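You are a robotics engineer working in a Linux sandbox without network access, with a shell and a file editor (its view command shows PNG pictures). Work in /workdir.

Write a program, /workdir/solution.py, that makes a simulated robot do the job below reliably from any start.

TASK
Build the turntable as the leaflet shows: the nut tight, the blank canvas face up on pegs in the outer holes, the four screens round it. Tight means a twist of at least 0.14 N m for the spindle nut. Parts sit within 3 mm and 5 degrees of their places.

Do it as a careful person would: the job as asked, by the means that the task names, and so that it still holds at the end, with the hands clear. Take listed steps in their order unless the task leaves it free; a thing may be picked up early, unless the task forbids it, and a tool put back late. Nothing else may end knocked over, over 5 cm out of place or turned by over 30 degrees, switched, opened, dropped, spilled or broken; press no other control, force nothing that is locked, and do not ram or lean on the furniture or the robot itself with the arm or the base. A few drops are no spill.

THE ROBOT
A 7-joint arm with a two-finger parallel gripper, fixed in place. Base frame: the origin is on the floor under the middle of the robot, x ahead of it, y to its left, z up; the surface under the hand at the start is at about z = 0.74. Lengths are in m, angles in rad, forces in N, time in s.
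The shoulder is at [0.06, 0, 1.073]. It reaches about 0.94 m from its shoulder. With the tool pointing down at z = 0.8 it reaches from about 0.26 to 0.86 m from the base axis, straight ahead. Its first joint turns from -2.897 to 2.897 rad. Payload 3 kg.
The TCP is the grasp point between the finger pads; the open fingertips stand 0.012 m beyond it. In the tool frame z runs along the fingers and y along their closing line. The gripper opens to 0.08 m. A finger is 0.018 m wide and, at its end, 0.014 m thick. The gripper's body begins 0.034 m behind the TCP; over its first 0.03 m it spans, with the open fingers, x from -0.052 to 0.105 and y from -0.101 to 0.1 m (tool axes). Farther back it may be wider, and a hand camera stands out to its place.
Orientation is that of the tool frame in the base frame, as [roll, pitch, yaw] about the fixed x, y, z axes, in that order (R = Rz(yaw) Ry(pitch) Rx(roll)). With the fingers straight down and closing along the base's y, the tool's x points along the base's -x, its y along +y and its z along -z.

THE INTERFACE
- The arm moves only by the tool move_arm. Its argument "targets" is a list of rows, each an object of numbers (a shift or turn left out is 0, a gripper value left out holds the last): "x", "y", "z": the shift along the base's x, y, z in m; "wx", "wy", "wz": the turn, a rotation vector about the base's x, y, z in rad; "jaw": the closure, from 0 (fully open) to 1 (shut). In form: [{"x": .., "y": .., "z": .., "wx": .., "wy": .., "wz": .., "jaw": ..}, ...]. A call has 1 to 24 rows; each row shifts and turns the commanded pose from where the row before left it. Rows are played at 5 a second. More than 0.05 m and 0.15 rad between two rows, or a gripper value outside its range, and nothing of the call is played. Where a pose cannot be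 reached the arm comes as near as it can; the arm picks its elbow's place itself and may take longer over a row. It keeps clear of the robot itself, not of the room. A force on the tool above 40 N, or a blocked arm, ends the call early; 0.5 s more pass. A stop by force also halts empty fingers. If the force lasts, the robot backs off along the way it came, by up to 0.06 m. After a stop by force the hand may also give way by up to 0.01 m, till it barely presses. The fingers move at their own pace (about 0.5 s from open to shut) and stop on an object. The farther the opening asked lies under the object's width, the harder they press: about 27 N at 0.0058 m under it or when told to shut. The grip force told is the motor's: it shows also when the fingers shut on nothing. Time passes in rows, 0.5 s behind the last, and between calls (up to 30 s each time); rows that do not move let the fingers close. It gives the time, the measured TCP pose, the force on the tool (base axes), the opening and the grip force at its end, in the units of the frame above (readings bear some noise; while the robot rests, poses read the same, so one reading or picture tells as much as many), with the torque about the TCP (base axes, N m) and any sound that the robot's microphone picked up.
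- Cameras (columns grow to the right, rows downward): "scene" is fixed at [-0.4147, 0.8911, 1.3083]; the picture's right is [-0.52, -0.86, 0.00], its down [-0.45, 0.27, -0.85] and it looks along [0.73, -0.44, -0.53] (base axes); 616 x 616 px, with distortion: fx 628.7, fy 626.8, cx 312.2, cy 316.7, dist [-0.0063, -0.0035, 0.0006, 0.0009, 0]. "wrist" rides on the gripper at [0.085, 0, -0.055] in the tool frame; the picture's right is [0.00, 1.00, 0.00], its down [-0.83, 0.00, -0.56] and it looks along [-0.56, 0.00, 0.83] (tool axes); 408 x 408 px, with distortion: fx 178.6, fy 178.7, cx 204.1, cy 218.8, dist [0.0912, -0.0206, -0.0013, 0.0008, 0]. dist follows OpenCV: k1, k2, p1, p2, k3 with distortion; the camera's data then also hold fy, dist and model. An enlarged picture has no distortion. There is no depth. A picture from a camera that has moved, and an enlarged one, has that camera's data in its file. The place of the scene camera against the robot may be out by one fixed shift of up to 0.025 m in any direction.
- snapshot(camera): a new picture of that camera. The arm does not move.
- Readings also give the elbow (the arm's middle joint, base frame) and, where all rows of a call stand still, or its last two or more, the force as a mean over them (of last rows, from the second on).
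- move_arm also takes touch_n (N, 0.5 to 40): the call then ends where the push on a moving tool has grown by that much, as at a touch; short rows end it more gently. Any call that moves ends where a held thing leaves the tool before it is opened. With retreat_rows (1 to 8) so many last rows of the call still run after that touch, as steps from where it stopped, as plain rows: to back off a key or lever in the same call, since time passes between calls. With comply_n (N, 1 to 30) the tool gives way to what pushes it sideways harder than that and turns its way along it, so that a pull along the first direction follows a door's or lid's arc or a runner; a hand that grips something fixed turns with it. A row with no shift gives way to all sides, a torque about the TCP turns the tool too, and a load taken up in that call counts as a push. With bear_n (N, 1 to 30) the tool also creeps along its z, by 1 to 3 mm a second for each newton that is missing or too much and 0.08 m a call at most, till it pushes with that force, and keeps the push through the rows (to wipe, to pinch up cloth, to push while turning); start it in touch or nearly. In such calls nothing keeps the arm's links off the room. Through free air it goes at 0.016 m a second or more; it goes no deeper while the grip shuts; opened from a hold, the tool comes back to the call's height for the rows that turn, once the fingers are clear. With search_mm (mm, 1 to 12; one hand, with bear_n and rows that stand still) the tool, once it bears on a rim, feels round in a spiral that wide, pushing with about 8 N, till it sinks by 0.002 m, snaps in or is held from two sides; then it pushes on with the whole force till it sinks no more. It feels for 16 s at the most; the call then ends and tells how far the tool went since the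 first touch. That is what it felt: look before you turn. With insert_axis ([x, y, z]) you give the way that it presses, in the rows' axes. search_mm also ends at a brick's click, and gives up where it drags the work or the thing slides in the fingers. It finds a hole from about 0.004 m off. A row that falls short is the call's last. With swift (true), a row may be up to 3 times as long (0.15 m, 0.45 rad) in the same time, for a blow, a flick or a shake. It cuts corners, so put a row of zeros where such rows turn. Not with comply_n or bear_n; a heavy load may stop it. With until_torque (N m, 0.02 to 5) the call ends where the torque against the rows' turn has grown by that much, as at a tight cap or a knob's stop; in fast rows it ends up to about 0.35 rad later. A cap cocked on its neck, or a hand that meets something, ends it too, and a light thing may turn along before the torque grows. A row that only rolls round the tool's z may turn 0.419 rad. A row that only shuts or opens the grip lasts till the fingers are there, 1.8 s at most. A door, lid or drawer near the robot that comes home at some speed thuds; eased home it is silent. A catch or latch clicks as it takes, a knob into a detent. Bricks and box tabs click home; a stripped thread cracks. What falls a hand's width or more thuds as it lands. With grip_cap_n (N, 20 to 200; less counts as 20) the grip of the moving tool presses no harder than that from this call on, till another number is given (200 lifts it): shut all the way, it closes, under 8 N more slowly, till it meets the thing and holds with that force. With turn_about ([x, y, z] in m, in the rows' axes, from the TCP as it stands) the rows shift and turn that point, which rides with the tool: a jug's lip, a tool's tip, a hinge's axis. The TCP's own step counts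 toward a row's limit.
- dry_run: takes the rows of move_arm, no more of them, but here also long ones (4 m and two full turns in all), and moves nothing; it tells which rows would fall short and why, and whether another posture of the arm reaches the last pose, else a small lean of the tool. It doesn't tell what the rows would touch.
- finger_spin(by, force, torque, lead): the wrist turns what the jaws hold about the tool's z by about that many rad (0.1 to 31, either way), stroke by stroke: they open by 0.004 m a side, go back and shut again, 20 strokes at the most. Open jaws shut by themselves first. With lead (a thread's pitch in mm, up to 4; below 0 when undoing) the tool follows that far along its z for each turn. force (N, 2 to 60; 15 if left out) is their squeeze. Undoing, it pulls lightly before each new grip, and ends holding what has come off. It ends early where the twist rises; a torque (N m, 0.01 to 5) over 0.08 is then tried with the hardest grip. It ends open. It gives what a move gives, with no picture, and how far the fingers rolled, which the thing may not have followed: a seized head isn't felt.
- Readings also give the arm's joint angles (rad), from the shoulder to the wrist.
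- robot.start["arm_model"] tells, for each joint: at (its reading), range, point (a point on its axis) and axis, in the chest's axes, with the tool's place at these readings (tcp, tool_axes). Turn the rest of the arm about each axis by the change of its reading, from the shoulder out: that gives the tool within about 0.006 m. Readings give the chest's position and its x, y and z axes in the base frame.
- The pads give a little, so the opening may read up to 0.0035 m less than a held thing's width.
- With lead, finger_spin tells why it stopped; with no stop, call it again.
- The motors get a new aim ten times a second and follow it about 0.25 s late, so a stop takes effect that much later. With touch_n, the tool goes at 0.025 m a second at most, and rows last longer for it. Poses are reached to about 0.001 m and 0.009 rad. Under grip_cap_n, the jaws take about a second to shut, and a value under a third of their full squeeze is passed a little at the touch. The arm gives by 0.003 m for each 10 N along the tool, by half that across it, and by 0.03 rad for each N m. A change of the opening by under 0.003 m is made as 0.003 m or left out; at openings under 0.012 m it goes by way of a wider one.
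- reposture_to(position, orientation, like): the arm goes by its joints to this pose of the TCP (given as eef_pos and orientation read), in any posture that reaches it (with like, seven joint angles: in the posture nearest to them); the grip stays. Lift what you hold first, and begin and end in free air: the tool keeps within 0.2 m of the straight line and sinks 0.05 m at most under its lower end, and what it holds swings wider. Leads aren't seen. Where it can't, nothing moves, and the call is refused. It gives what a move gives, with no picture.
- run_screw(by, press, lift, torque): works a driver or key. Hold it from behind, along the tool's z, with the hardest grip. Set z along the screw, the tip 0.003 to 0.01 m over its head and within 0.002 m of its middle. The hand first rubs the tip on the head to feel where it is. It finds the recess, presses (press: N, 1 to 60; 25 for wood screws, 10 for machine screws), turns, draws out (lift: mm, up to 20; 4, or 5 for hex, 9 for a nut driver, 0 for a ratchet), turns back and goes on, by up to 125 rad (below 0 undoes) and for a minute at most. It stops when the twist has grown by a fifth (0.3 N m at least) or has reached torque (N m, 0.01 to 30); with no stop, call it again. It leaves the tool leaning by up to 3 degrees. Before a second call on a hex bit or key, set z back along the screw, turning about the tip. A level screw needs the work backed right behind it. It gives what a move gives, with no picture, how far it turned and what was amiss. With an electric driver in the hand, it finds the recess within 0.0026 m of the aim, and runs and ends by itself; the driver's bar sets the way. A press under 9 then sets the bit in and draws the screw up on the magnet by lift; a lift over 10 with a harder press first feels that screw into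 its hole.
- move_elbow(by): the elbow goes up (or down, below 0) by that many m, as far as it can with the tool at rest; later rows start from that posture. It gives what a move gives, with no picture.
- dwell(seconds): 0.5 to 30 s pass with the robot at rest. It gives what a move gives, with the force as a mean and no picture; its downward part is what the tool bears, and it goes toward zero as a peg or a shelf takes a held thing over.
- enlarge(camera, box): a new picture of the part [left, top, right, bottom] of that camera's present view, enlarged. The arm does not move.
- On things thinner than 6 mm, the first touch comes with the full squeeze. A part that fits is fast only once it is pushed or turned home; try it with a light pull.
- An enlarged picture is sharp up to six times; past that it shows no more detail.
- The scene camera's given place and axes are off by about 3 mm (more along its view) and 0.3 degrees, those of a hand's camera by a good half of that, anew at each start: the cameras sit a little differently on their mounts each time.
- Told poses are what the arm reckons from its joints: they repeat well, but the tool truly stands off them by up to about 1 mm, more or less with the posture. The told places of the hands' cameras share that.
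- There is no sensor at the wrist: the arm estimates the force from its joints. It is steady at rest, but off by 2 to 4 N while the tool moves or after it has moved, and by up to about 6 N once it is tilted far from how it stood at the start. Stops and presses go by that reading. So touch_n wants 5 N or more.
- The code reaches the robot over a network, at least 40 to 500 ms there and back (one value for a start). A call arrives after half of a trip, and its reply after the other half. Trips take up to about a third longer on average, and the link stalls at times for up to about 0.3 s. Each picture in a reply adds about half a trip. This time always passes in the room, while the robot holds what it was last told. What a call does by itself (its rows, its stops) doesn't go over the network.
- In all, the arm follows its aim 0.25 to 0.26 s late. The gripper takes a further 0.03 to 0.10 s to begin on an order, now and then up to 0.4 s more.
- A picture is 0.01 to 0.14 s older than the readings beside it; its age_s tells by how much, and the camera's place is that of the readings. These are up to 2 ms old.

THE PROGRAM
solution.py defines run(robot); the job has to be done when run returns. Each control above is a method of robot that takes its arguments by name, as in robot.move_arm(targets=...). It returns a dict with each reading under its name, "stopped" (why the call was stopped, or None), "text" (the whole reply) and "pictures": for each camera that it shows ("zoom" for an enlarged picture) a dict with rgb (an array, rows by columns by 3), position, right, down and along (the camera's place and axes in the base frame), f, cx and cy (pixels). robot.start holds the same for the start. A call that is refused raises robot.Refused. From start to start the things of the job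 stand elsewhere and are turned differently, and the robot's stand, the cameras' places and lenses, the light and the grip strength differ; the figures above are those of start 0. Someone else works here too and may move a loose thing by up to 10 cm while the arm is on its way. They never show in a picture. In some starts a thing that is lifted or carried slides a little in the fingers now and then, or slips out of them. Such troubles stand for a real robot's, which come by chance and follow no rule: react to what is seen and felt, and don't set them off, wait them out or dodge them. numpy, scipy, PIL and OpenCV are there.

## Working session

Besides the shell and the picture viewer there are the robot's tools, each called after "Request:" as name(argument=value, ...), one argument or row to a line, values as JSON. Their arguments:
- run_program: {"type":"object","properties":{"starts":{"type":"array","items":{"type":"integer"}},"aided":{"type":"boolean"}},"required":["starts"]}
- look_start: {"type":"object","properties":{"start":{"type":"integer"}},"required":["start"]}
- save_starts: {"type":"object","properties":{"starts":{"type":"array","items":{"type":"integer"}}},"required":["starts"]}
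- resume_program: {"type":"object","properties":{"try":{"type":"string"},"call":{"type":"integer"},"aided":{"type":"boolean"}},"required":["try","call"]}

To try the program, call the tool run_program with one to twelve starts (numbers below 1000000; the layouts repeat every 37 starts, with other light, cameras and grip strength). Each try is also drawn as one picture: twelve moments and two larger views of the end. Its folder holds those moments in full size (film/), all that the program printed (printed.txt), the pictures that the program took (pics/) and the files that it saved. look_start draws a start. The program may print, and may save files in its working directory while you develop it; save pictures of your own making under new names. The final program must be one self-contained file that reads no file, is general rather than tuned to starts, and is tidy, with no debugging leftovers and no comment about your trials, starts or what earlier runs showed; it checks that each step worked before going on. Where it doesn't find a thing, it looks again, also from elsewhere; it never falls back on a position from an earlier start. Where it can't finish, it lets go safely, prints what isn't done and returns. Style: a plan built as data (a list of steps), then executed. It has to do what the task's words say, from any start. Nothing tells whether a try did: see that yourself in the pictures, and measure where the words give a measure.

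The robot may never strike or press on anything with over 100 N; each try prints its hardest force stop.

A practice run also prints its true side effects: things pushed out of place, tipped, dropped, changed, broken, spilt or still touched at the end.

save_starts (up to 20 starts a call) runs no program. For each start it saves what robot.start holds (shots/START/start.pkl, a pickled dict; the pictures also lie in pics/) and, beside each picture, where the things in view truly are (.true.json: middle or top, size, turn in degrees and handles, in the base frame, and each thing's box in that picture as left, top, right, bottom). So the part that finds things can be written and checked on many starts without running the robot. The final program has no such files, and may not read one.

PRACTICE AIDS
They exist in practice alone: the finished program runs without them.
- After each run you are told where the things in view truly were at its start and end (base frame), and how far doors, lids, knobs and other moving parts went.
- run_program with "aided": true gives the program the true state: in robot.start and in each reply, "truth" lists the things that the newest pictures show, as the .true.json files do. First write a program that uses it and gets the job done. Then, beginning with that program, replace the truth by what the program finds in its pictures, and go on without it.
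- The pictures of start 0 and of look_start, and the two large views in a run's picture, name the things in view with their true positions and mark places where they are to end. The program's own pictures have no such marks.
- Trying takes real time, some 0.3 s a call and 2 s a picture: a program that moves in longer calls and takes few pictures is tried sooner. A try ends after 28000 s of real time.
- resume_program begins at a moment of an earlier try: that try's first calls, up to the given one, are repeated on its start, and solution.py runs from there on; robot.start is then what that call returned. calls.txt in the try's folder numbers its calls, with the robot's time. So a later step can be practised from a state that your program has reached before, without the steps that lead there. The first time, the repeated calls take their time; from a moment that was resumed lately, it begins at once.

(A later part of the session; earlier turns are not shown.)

View /workdir/dev/m2.png

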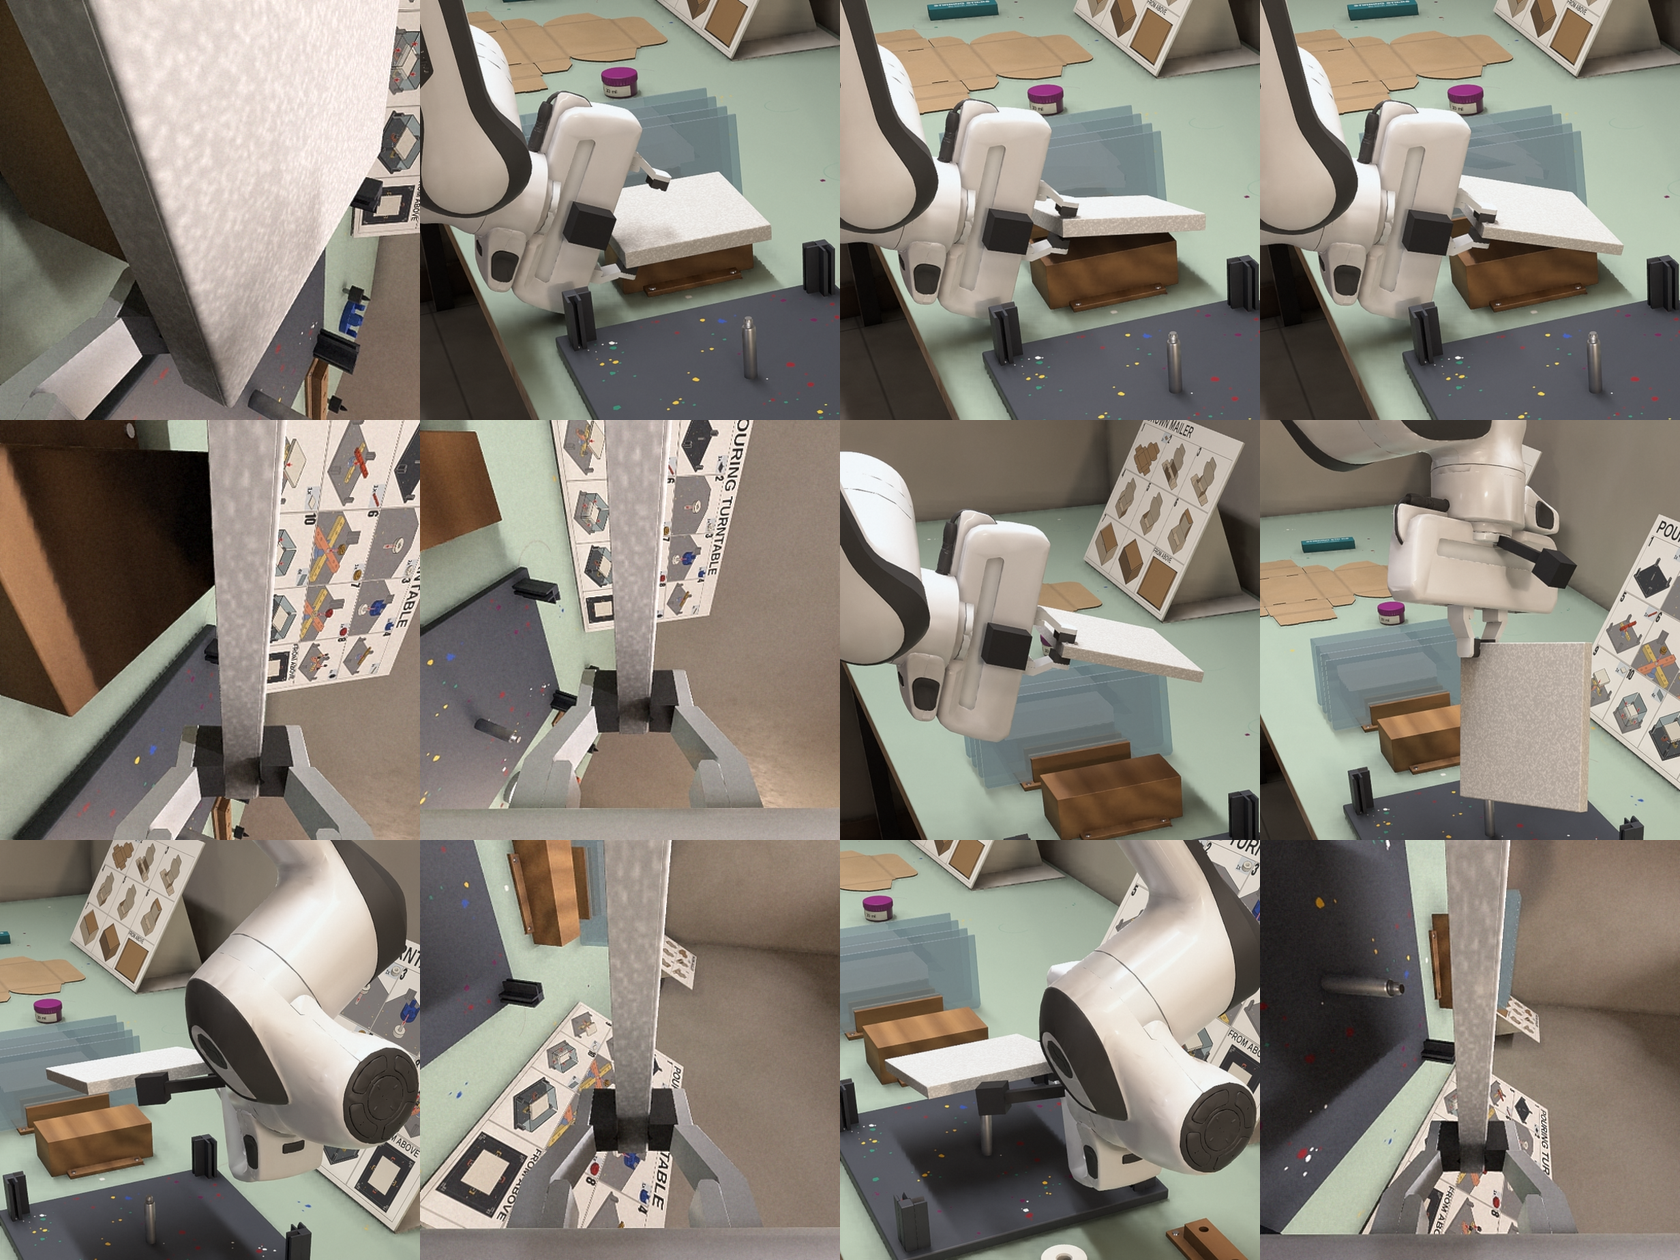

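```bash
cd /workdir; ls; ls dev runs; cat dev/lib0.py; cat dev/kin.py; cat dev/e6.py
```

```text
dev
pics
runs
shots
solution.py
start0
dev:
L.py
e1.py
e2.py
e3.py
e4.py
e5.py
e6.py
f1.py
kin.py
lib0.py
m.png
m2.png
meas.py
mont.py
plot.py
sheet0.png
sheet18.png
sheet27.png
sheet36.png
sheet9.png
tab.py
tab.txt

runs:
002_start1
004_start3
005_start3
006_start5
007_start5
008_start20
009_start20
010_start20
011_start20
012_start20
013_start20
import numpy as np, time, pickle
from scipy.spatial.transform import Rotation as Rot
def Rz(a): return Rot.from_rotvec([0,0,a]).as_matrix()
def Ry(a): return Rot.from_rotvec([0,a,0]).as_matrix()
def Rx(a): return Rot.from_rotvec([a,0,0]).as_matrix()
def down(az,tilt=0,roll=0):
    # az: direction in which the camera looks (tool -x); tilt>0: fingers point forward, camera low
    return Rz(az)@Ry(-tilt)@Rx(roll)@np.diag([-1.,1,-1])
KNOWN=['stopped', 'text', 'time_s', 'eef_pos', 'orientation', 'force', 'torque', 'width', 'finger_force', 'joint angles', 'elbow', "joints allow a turn about the tool's z of", 'chest position', 'chest axes', 'truth', 'pictures']
class A:
    def __init__(s,robot):
        s.r=robot; s.last=robot.start if 'scene' in robot.start['pictures'] else robot.move_arm(targets=[{}]); s.c0=robot.start['pictures'] if 'scene' in robot.start['pictures'] else {c:robot.snapshot(camera=c)['pictures'][c] for c in ('scene','wrist')}; s.p=np.array(s.last['eef_pos']); s.R=Rot.from_euler('xyz',s.last['orientation']).as_matrix(); s.log=[]; s.jaw=0
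    def meas(s): return np.array(s.last['eef_pos']),Rot.from_euler('xyz',s.last['orientation']).as_matrix()
    def rows(s,p,R,step=0.045,ang=0.14):
        d=np.array(p)-s.p; w=Rot.from_matrix(R@s.R.T).as_rotvec()
        n=max(1,int(np.ceil(max(np.linalg.norm(d)/step,np.linalg.norm(w)/ang))))
        s.p=np.array(p,float); s.R=R
        return [dict(zip(['x','y','z','wx','wy','wz'],map(float,np.r_[d,w]/n))) for _ in range(n)]
    def play(s,rows,**k):
        for i in range(0,len(rows),24):
            t=time.time()
            s.last=s.r.move_arm(targets=rows[i:i+24],**k)
            if s.last['stopped']:
                print('STOP',s.last['stopped'][:60]); s.p,s.R=s.meas(); break
            extra=[k for k in s.last if k not in KNOWN]
            extra=[k for k in extra if k!='mean force']
            if extra: print('EXTRA',{k:s.last[k] for k in extra})
            if np.linalg.norm(s.meas()[0]-s.p)>.01 and i+24>=len(rows): print('SHORT',s.meas()[0]-s.p); s.p,s.R=s.meas()
        return s.last
    def go(s,p,R=None,step=0.045,ang=0.14,**k):
        r=s.play(s.rows(p,s.R if R is None else R,step,ang),**k)
        return r
    def grip(s,w,n=3,**k):
        return s.play([{'jaw':float(np.clip(1-w/0.08,0,1))}]*n,**k)
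    def show(s,tag=''):
        l=s.last; print(tag,'t',l['time_s'],'p',l['eef_pos'],'o',l['orientation'],'F',l['force'],'T',l['torque'],'w',l['width'],l['finger_force'],'q',l['joint angles'],l.get('sound',''))
    def zoom(s,cam,P,half):
        c=s.cam(cam); d=np.array(P)-c['position']; z=d@c['along']; x=d@c['right']/z;y=d@c['down']/z
        k=c['dist']; r2=x*x+y*y; g=1+k[0]*r2+k[1]*r2*r2
        u=c['cx']+c['f']*x*g; v=c['cy']+c['f']*y*g; h=max(half/z*c['f'],34 if cam=='wrist' else 51); N=408 if cam=='wrist' else 616
        h=min(h,N/2);u=np.clip(u,h,N-h);v=np.clip(v,h,N-h)
        r=s.r.enlarge(camera=cam,box=[int(u-h),int(v-h),int(u+h),int(v+h)])
        s.log.append((cam,r['pictures']['zoom'],s.last['eef_pos'],s.last['orientation'],s.last['width'],r.get('truth')))
        return r
    def cam(s,cam):
        if cam=='scene': return s.c0['scene']
        c=dict(s.c0['wrist']); p,R=s.meas()
        c['position']=p+R@[.085,0,-.055]; c['right']=R@[0,1,0]; c['down']=R@[-.8264,0,-.563]; c['along']=R@[-.563,0,.8264]
        return c
    def look(s,P,az,dist=0.15,tilt=0):
        R=down(az,tilt); al=R@[-.563,0,.8264]
        s.go(np.array(P)-dist*al-R@[.085,0,-.055],R)
def truth(robot,name):
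    t=robot.start['truth']
    if isinstance(t,dict): t=t.get('things',t)
    return [x for x in t if x['name']==name]
class Kin:
    def __init__(s,start):
        m=start['arm_model']; c=np.array(start['chest position'])
        s.q0=np.array(m['at']); s.lo,s.hi=np.array(m['range']).T
        s.pt=np.array(m['point'])+c; s.ax=np.array(m['axis']); s.ax/=np.linalg.norm(s.ax,axis=1)[:,None]
        s.tcp=np.array(m['tcp'])+c; s.R0=Rot.from_euler('xyz',start['orientation']).as_matrix()
        s.K=np.array([np.cross(np.eye(3),a) for a in s.ax]); s.K2=s.K@s.K
    def fk(s,q):
        d=q-s.q0; Rs=np.eye(3)+np.sin(d)[:,None,None]*s.K+(1-np.cos(d))[:,None,None]*s.K2
        R=np.eye(3); t=np.zeros(3); P=np.empty((7,3)); Ax=np.empty((7,3))
        for i in range(7):
            P[i]=R@s.pt[i]+t; Ax[i]=R@s.ax[i]; R=R@Rs[i]; t=P[i]-R@s.pt[i]
        return R@s.tcp+t,R@s.R0,P,Ax
    def ik(s,p,R,q,n=60,margin=.05,centre=0.):
        q=np.array(q,float); mid=(s.lo+s.hi)/2; half=(s.hi-s.lo)/2
        for it in range(n):
            pp,RR,P,Ax=s.fk(q)
            e=np.r_[p-pp,.3*Rot.from_matrix(R@RR.T).as_rotvec()]
            if np.linalg.norm(e)<3e-4 and (not centre or it>n*.7): return q
            J=np.r_[np.cross(Ax,pp-P).T,.3*Ax.T]
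            Ji=J.T@np.linalg.inv(J@J.T+2e-4*np.eye(6)); dq=Ji@e
            if centre and it<n*.7:
                g=-((q-mid)/half)**5*centre; dq+=g-Ji@(J@g)
            dq*=min(1,.4/np.abs(dq).max())
            q=np.clip(q+dq,s.lo+margin,s.hi-margin)
        return None
def side(az,pitch,cam):
    # fingers point along az, pitched down by pitch, closing in the vertical plane; cam=+1: camera on the left
    z=Rz(az)@[np.cos(pitch),0,-np.sin(pitch)]; x=Rz(az)@[0,cam,0]
    return np.c_[x,np.cross(z,x),z]
def run(robot):
    a=A(robot); rad=np.radians; k=Kin(robot.start)
    np.set_printoptions(precision=4,suppress=True)
    cv=np.array(truth(robot,'blank canvas')[0]['centre']); ty=rad(45); T=Rz(ty)
    def tr(P,*n):
        r=a.zoom('scene',P,.2); return [(x['name'],x['centre'],x['yaw'],x['tilt'],x['foot_top_z']) for x in r['truth'] if x['name'] in n]
    def repost(p,R,seed):
        q=k.ik(np.array(p),R,seed,centre=0)
        a.last=robot.reposture_to(position=list(map(float,p)),orientation=list(Rot.from_matrix(R).as_euler('xyz')),like=list(q)); a.p,a.R=a.meas(); a.show('repost')
    repost(cv+T@[-.13,-.053,.2],side(ty,rad(25),1),[1.6,.3,.18,2.33,-2.02,1.08,-1.94])
    a.go(cv+T@[-.13,-.053,.028],side(ty,rad(25),1),touch_n=10); a.show()
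    a.go(cv+T@[-.085,-.053,.028],touch_n=10); a.show()
    # lower pad centre 11 mm under the canvas's edge
    R=side(ty,rad(25),1); up=R[:,1]*np.sign(R[2,1])
    a.go(cv+T@[-.075+.006,-.053,-.0085-.003]+up*.04,touch_n=10,step=.005); a.show('in')
    a.zoom('wrist',cv+T@[-.06,-.02,0],.05); print(tr(a.p,'blank canvas'))
    piv=cv+T@[.065,-.053,-.0085]; th=rad(19); R2=side(ty,th,1); up2=R2[:,1]*np.sign(R2[2,1])
    p2=piv-R2[:,2]*(.14-.009)+up2*.0085
    rows=a.rows(p2,R2,step=.003)
    for i,r in enumerate(rows): r['jaw']=(i+1)/len(rows)*(1-.024/.08)
    print(len(rows)); a.play(rows); a.show('raised'); print(tr(a.p,'blank canvas'))
    a.grip(0,1,grip_cap_n=40); a.show('shut'); print(tr(a.p,'blank canvas')); a.zoom('wrist',cv+T@[-.03,-.02,.02],.08)
    a.go(a.p+[0,0,.12],step=.02); a.show('up'); a.zoom('wrist',a.p+a.R@[.03,0,0],.07); print(tr(a.p,'blank canvas'))
    b=np.array(truth(robot,'turntable base')[0]['centre'])
    a.go(a.p+[0,0,.15]); q0=np.array(a.last['joint angles']); q1=k.ik(b+T@[.053,-.065,.33],side(ty+np.pi/2,rad(15),1),[.288,.229,.253,2.297,1.183,1.456,-.953])
    for t in np.linspace(0,1,5)[1:]:
        p,R=k.fk(q0+(q1-q0)*t)[:2]; repost(p,R,q0+(q1-q0)*t); print(tr(a.p,'blank canvas') if t==.5 else '')
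    a.go(b+T@[.053,-.065,.2],side(ty+np.pi/2,rad(15),1)); a.show('level'); print(tr(a.p,'blank canvas'))
    a.zoom('wrist',a.p+a.R@[.03,0,0],.07)
    a.go(b+T@[.053,-.065,.1],side(ty+np.pi/2,rad(15),1),touch_n=10); a.show('low'); print(tr(a.p,'blank canvas'))
    a.zoom('wrist',a.p+a.R@[.03,0,0],.1)
    pickle.dump(a.log,open('log.pkl','wb'))
```

```bash
cd /workdir; cat dev/meas.py dev/mont.py; head -60 dev/tab.txt; ls shots/20 shots/20/pics; cat shots/20/pics/000_wrist.json; cat shots/20/pics/000_scene.true.json | head -80
```

```text
import pickle,numpy as np
def bp(c,u,v,z):
    d=c['along']+c['right']*(u-c['cx'])/c['f']+c['down']*(v-c['cy'])/c['f']
    return c['position']+d*(z-c['position'][2])/d[2]
def pj(c,P):
    d=np.array(P)-c['position'];z=d@c['along']
    return np.stack([c['cx']+c['f']*(d@c['right'])/z,c['cy']+c['f']*(d@c['down'])/z],-1)
def zat(c,u,v,xy):
    d=c['along']+c['right']*(u-c['cx'])/c['f']+c['down']*(v-c['cy'])/c['f']
    t=(np.array(xy)-c['position'][:2])@d[:2]/(d[:2]@d[:2]); return c['position']+t*d
import sys
from PIL import Image
def mont(files,out,cols=3,size=None):
    ims=[Image.open(f).convert('RGB') for f in files]
    if size: ims=[i.resize((size,int(size*i.size[1]/i.size[0])),Image.LANCZOS) for i in ims]
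    w=max(i.size[0] for i in ims);h=max(i.size[1] for i in ims)
    W=Image.new('RGB',(w*min(cols,len(ims)),h*((len(ims)+cols-1)//cols)))
    for k,i in enumerate(ims): W.paste(i,((k%cols)*w,(k//cols)*h))
    W.save(out)
if __name__=='__main__':
    mont(sys.argv[4:],sys.argv[1],int(sys.argv[2]),int(sys.argv[3]) or None)
--- 0 [0.4059, 0.2651, 1.0274] [-3.14, 0.0, 3.141] cam [-0.4147  0.8911  1.3083] 628.7 178.6 [0.0, 0.0, 1.0732]
    turntable base [0.369, 0.457, 0.776] [0.28, 0.28, 0.072] -46.0 0 [0.74, 0.812]
    slide ring [0.48, 0.196, 0.746] [0.042, 0.042, 0.012] -50.0 0 [0.74, 0.752]
    hub [0.51, 0.266, 0.756] [0.058, 0.058, 0.032] -142.0 0 [0.74, 0.772]
    yellow arm [0.525, 0.147, 0.747] [0.194, 0.024, 0.014] 45.0 0 [0.74, 0.754]
    orange arm [0.581, 0.132, 0.747] [0.194, 0.024, 0.014] 45.0 0 [0.74, 0.754]
    brass collar [0.653, 0.103, 0.744] [0.028, 0.028, 0.009] -114.0 0 [0.74, 0.749]
    canvas peg [0.399, 0.215, 0.763] [0.024, 0.024, 0.047] -146.0 0 [0.74, 0.787]
    canvas peg [0.39, 0.159, 0.763] [0.024, 0.024, 0.047] 123.0 0 [0.74, 0.787]
    canvas peg [0.735, 0.268, 0.752] [0.024, 0.024, 0.047] 136.0 90 [0.738, 0.766]
    canvas peg [0.614, -0.034, 0.763] [0.024, 0.024, 0.047] -145.0 0 [0.74, 0.787]
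    blank canvas [0.179, 0.596, 0.798] [0.15, 0.15, 0.017] -45.0 0 [0.79, 0.807]
    splash screen [0.028, 0.747, 0.799] [0.232, 0.003, 0.105] 45.0 1 [0.746, 0.851]
    splash screen [0.05, 0.725, 0.799] [0.232, 0.003, 0.105] 45.0 1 [0.746, 0.851]
    splash screen [0.074, 0.701, 0.799] [0.232, 0.003, 0.105] 45.0 1 [0.746, 0.851]
    splash screen [0.095, 0.68, 0.799] [0.232, 0.003, 0.105] 45.0 1 [0.746, 0.851]
    spindle nut [0.609, 0.044, 0.748] [0.03, 0.03, 0.015] 77.0 0 [0.74, 0.755]
--- 1 [0.3858, 0.2547, 1.0342] [-3.141, 0.0, -3.142] cam [-0.6387  0.4852  1.3177] 629.1 178.6 [0.0002, 0.0001, 1.0729]
    turntable base [0.28, 0.485, 0.776] [0.28, 0.28, 0.072] -45.0 0 [0.74, 0.812]
    slide ring [0.403, 0.31, 0.746] [0.042, 0.042, 0.012] 32.0 0 [0.74, 0.752]
    hub [0.552, 0.473, 0.756] [0.058, 0.058, 0.032] -133.0 0 [0.74, 0.772]
    yellow arm [0.702, 0.401, 0.747] [0.194, 0.024, 0.014] 155.0 0 [0.74, 0.754]
    orange arm [0.428, 0.227, 0.747] [0.194, 0.024, 0.014] 32.0 0 [0.74, 0.754]
    brass collar [0.686, 0.23, 0.744] [0.028, 0.028, 0.009] -163.0 0 [0.74, 0.749]
    canvas peg [0.415, 0.631, 0.763] [0.024, 0.024, 0.047] 156.0 0 [0.74, 0.787]
    canvas peg [0.598, 0.412, 0.752] [0.024, 0.024, 0.047] 104.0 90 [0.736, 0.768]
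    canvas peg [0.598, 0.333, 0.772] [0.024, 0.024, 0.047] -45.0 0 [0.749, 0.796]
    canvas peg [0.492, 0.162, 0.763] [0.024, 0.024, 0.047] -62.0 0 [0.74, 0.787]
    blank canvas [0.108, 0.667, 0.798] [0.15, 0.15, 0.017] -45.0 0 [0.79, 0.807]
    splash screen [-0.043, 0.818, 0.799] [0.232, 0.003, 0.105] 45.0 1 [0.746, 0.851]
    splash screen [-0.02, 0.795, 0.799] [0.232, 0.003, 0.105] 45.0 1 [0.746, 0.851]
    splash screen [0.004, 0.771, 0.799] [0.232, 0.003, 0.105] 45.0 1 [0.746, 0.851]
    splash screen [0.025, 0.75, 0.799] [0.232, 0.003, 0.105] 45.0 1 [0.746, 0.851]
    spindle nut [0.533, 0.189, 0.748] [0.03, 0.03, 0.015] -122.0 0 [0.74, 0.755]
--- 2 [0.3906, -0.0419, 1.077] [3.14, 0.0, -3.141] cam [-0.8338  0.3689  1.3599] 793.4 178.6 [-0.0, -0.0001, 1.0729]
    turntable base [0.458, 0.461, 0.776] [0.28, 0.28, 0.072] -46.0 0 [0.74, 0.812]
    slide ring [0.516, 0.245, 0.746] [0.042, 0.042, 0.012] 52.0 0 [0.74, 0.752]
    hub [0.887, 0.174, 0.756] [0.058, 0.058, 0.032] 130.0 0 [0.74, 0.772]
    yellow arm [0.655, 0.222, 0.747] [0.194, 0.024, 0.014] 37.0 0 [0.74, 0.754]
    orange arm [0.677, 0.161, 0.747] [0.194, 0.024, 0.014] 45.0 0 [0.74, 0.754]
    brass collar [0.704, 0.069, 0.744] [0.028, 0.028, 0.009] 163.0 0 [0.74, 0.749]
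    canvas peg [0.595, 0.257, 0.763] [0.024, 0.024, 0.047] -134.0 0 [0.74, 0.787]
    canvas peg [0.736, 0.336, 0.772] [0.024, 0.024, 0.047] -45.0 0 [0.749, 0.796]
    canvas peg [0.774, 0.298, 0.772] [0.024, 0.024, 0.047] -45.0 0 [0.749, 0.796]
    canvas peg [0.734, 0.133, 0.763] [0.024, 0.024, 0.047] 70.0 0 [0.74, 0.787]
    blank canvas [0.285, 0.631, 0.798] [0.15, 0.15, 0.017] -45.0 0 [0.79, 0.807]
    splash screen [0.134, 0.783, 0.799] [0.232, 0.003, 0.105] 45.0 1 [0.746, 0.851]
    splash screen [0.156, 0.76, 0.799] [0.232, 0.003, 0.105] 45.0 1 [0.746, 0.851]
    splash screen [0.18, 0.736, 0.799] [0.232, 0.003, 0.105] 45.0 1 [0.746, 0.851]
    splash screen [0.202, 0.715, 0.799] [0.232, 0.003, 0.105] 45.0 1 [0.746, 0.851]
    spindle nut [0.75, 0.041, 0.748] [0.03, 0.03, 0.015] 29.0 0 [0.74, 0.755]
--- 3 [0.3687, 0.4215, 1.0231] [3.142, 0.0, -3.142] cam [-0.5446  0.8226  1.133 ] 643.8 178.6 [-0.0, 0.0, 1.073]
    turntable base [0.343, 0.47, 0.776] [0.28, 0.28, 0.072] -42.0 0 [0.74, 0.812]
    slide ring [0.467, 0.301, 0.746] [0.042, 0.042, 0.012] -106.0 0 [0.74, 0.752]
    hub [0.543, 0.163, 0.756] [0.058, 0.058, 0.032] 49.0 0 [0.74, 0.772]
    yellow arm [0.622, 0.143, 0.747] [0.194, 0.024, 0.014] 42.0 0 [0.74, 0.754]
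    orange arm [0.426, 0.136, 0.747] [0.194, 0.024, 0.014] 132.0 0 [0.74, 0.754]
    brass collar [0.641, 0.039, 0.744] [0.028, 0.028, 0.009] -16.0 0 [0.74, 0.749]
    canvas peg [0.469, 0.276, 0.763] [0.024, 0.024, 0.047] 29.0 0 [0.74, 0.787]
    canvas peg [0.595, 0.336, 0.772] [0.024, 0.024, 0.047] -45.0 0 [0.749, 0.796]
shots/20:
pics
start.pkl

shots/20/pics:
000_scene.json
000_scene.png
000_scene.true.json
000_wrist.json
000_wrist.png
000_wrist.true.json
{"position": [0.0779, 0.3664, 1.0602], "right": [0.0006, 1.0, -0.0011], "down": [0.8272, 0.0002, 0.562], "along": [0.562, -0.0013, -0.8272], "f": 178.6, "cx": 204.1, "cy": 218.8, "fy": 178.7, "dist": [0.0912, -0.0206, -0.0013, 0.0008, 0], "model": "radial", "age_s": 0.042}{"time_s": 0.0, "things": [{"name": "turntable base", "centre": [0.273, 0.405, 0.776], "size": [0.28, 0.28, 0.072], "yaw": -45.0, "tilt": 0, "foot_top_z": [0.74, 0.812], "box": [169, 243, 375, 381]}, {"name": "slide ring", "centre": [0.41, 0.265, 0.746], "size": [0.042, 0.042, 0.012], "yaw": -64.0, "tilt": 0, "foot_top_z": [0.74, 0.752], "box": [299, 365, 326, 388]}, {"name": "hub", "centre": [0.672, 0.39, 0.756], "size": [0.058, 0.058, 0.032], "yaw": 34.0, "tilt": 0, "foot_top_z": [0.74, 0.772], "box": [478, 342, 520, 380]}, {"name": "yellow arm", "centre": [0.456, 0.154, 0.747], "size": [0.194, 0.024, 0.014], "yaw": 52.0, "tilt": 0, "foot_top_z": [0.74, 0.754], "box": [249, 398, 379, 468]}, {"name": "orange arm", "centre": [0.65, 0.067, 0.747], "size": [0.194, 0.024, 0.014], "yaw": -129.0, "tilt": 0, "foot_top_z": [0.74, 0.754], "box": [376, 476, 518, 570]}, {"name": "brass collar", "centre": [0.509, 0.116, 0.744], "size": [0.028, 0.028, 0.009], "yaw": -138.0, "tilt": 0, "foot_top_z": [0.74, 0.749], "box": [335, 451, 357, 472]}, {"name": "canvas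 peg", "centre": [0.345, 0.147, 0.763], "size": [0.024, 0.024, 0.047], "yaw": -21.0, "tilt": 0, "foot_top_z": [0.74, 0.787], "box": [230, 393, 249, 420]}, {"name": "canvas peg", "centre": [0.586, 0.447, 0.763], "size": [0.024, 0.024, 0.047], "yaw": -16.0, "tilt": 0, "foot_top_z": [0.74, 0.787], "box": [441, 314, 458, 339]}, {"name": "canvas peg", "centre": [0.495, -0.003, 0.763], "size": [0.024, 0.024, 0.047], "yaw": -29.0, "tilt": 0, "foot_top_z": [0.74, 0.787], "box": [291, 505, 313, 536]}, {"name": "canvas peg", "centre": [0.71, 0.226, 0.763], "size": [0.024, 0.024, 0.047], "yaw": -43.0, "tilt": 0, "foot_top_z": [0.74, 0.787], "box": [506, 418, 528, 446]}, {"name": "blank canvas", "centre": [0.108, 0.596, 0.798], "size": [0.15, 0.15, 0.017], "yaw": -45.0, "tilt": 0, "foot_top_z": [0.79, 0.807], "box": [184, 208, 277, 257]}, {"name": "splash screen", "centre": [-0.043, 0.747, 0.799], "size": [0.232, 0.003, 0.105], "yaw": 45.0, "tilt": 1, "foot_top_z": [0.746, 0.851], "box": [147, 167, 245, 226]}, {"name": "splash screen", "centre": [-0.02, 0.725, 0.799], "size": [0.232, 0.003, 0.105], "yaw": 45.0, "tilt": 1, "foot_top_z": [0.746, 0.851], "box": [150, 171, 250, 231]}, {"name": "splash screen", "centre": [0.004, 0.701, 0.799], "size": [0.232, 0.003, 0.105], "yaw": 45.0, "tilt": 1, "foot_top_z": [0.746, 0.851], "box": [154, 176, 255, 236]}, {"name": "splash screen", "centre": [0.025, 0.68, 0.799], "size": [0.232, 0.003, 0.105], "yaw": 45.0, "tilt": 1, "foot_top_z": [0.746, 0.851], "box": [157, 180, 262, 242]}, {"name": "spindle nut", "centre": [0.528, 0.042, 0.748], "size": [0.03, 0.03, 0.015], "yaw": -176.0, "tilt": 0, "foot_top_z": [0.74, 0.755], "box": [330, 493, 356, 519]}]}
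```

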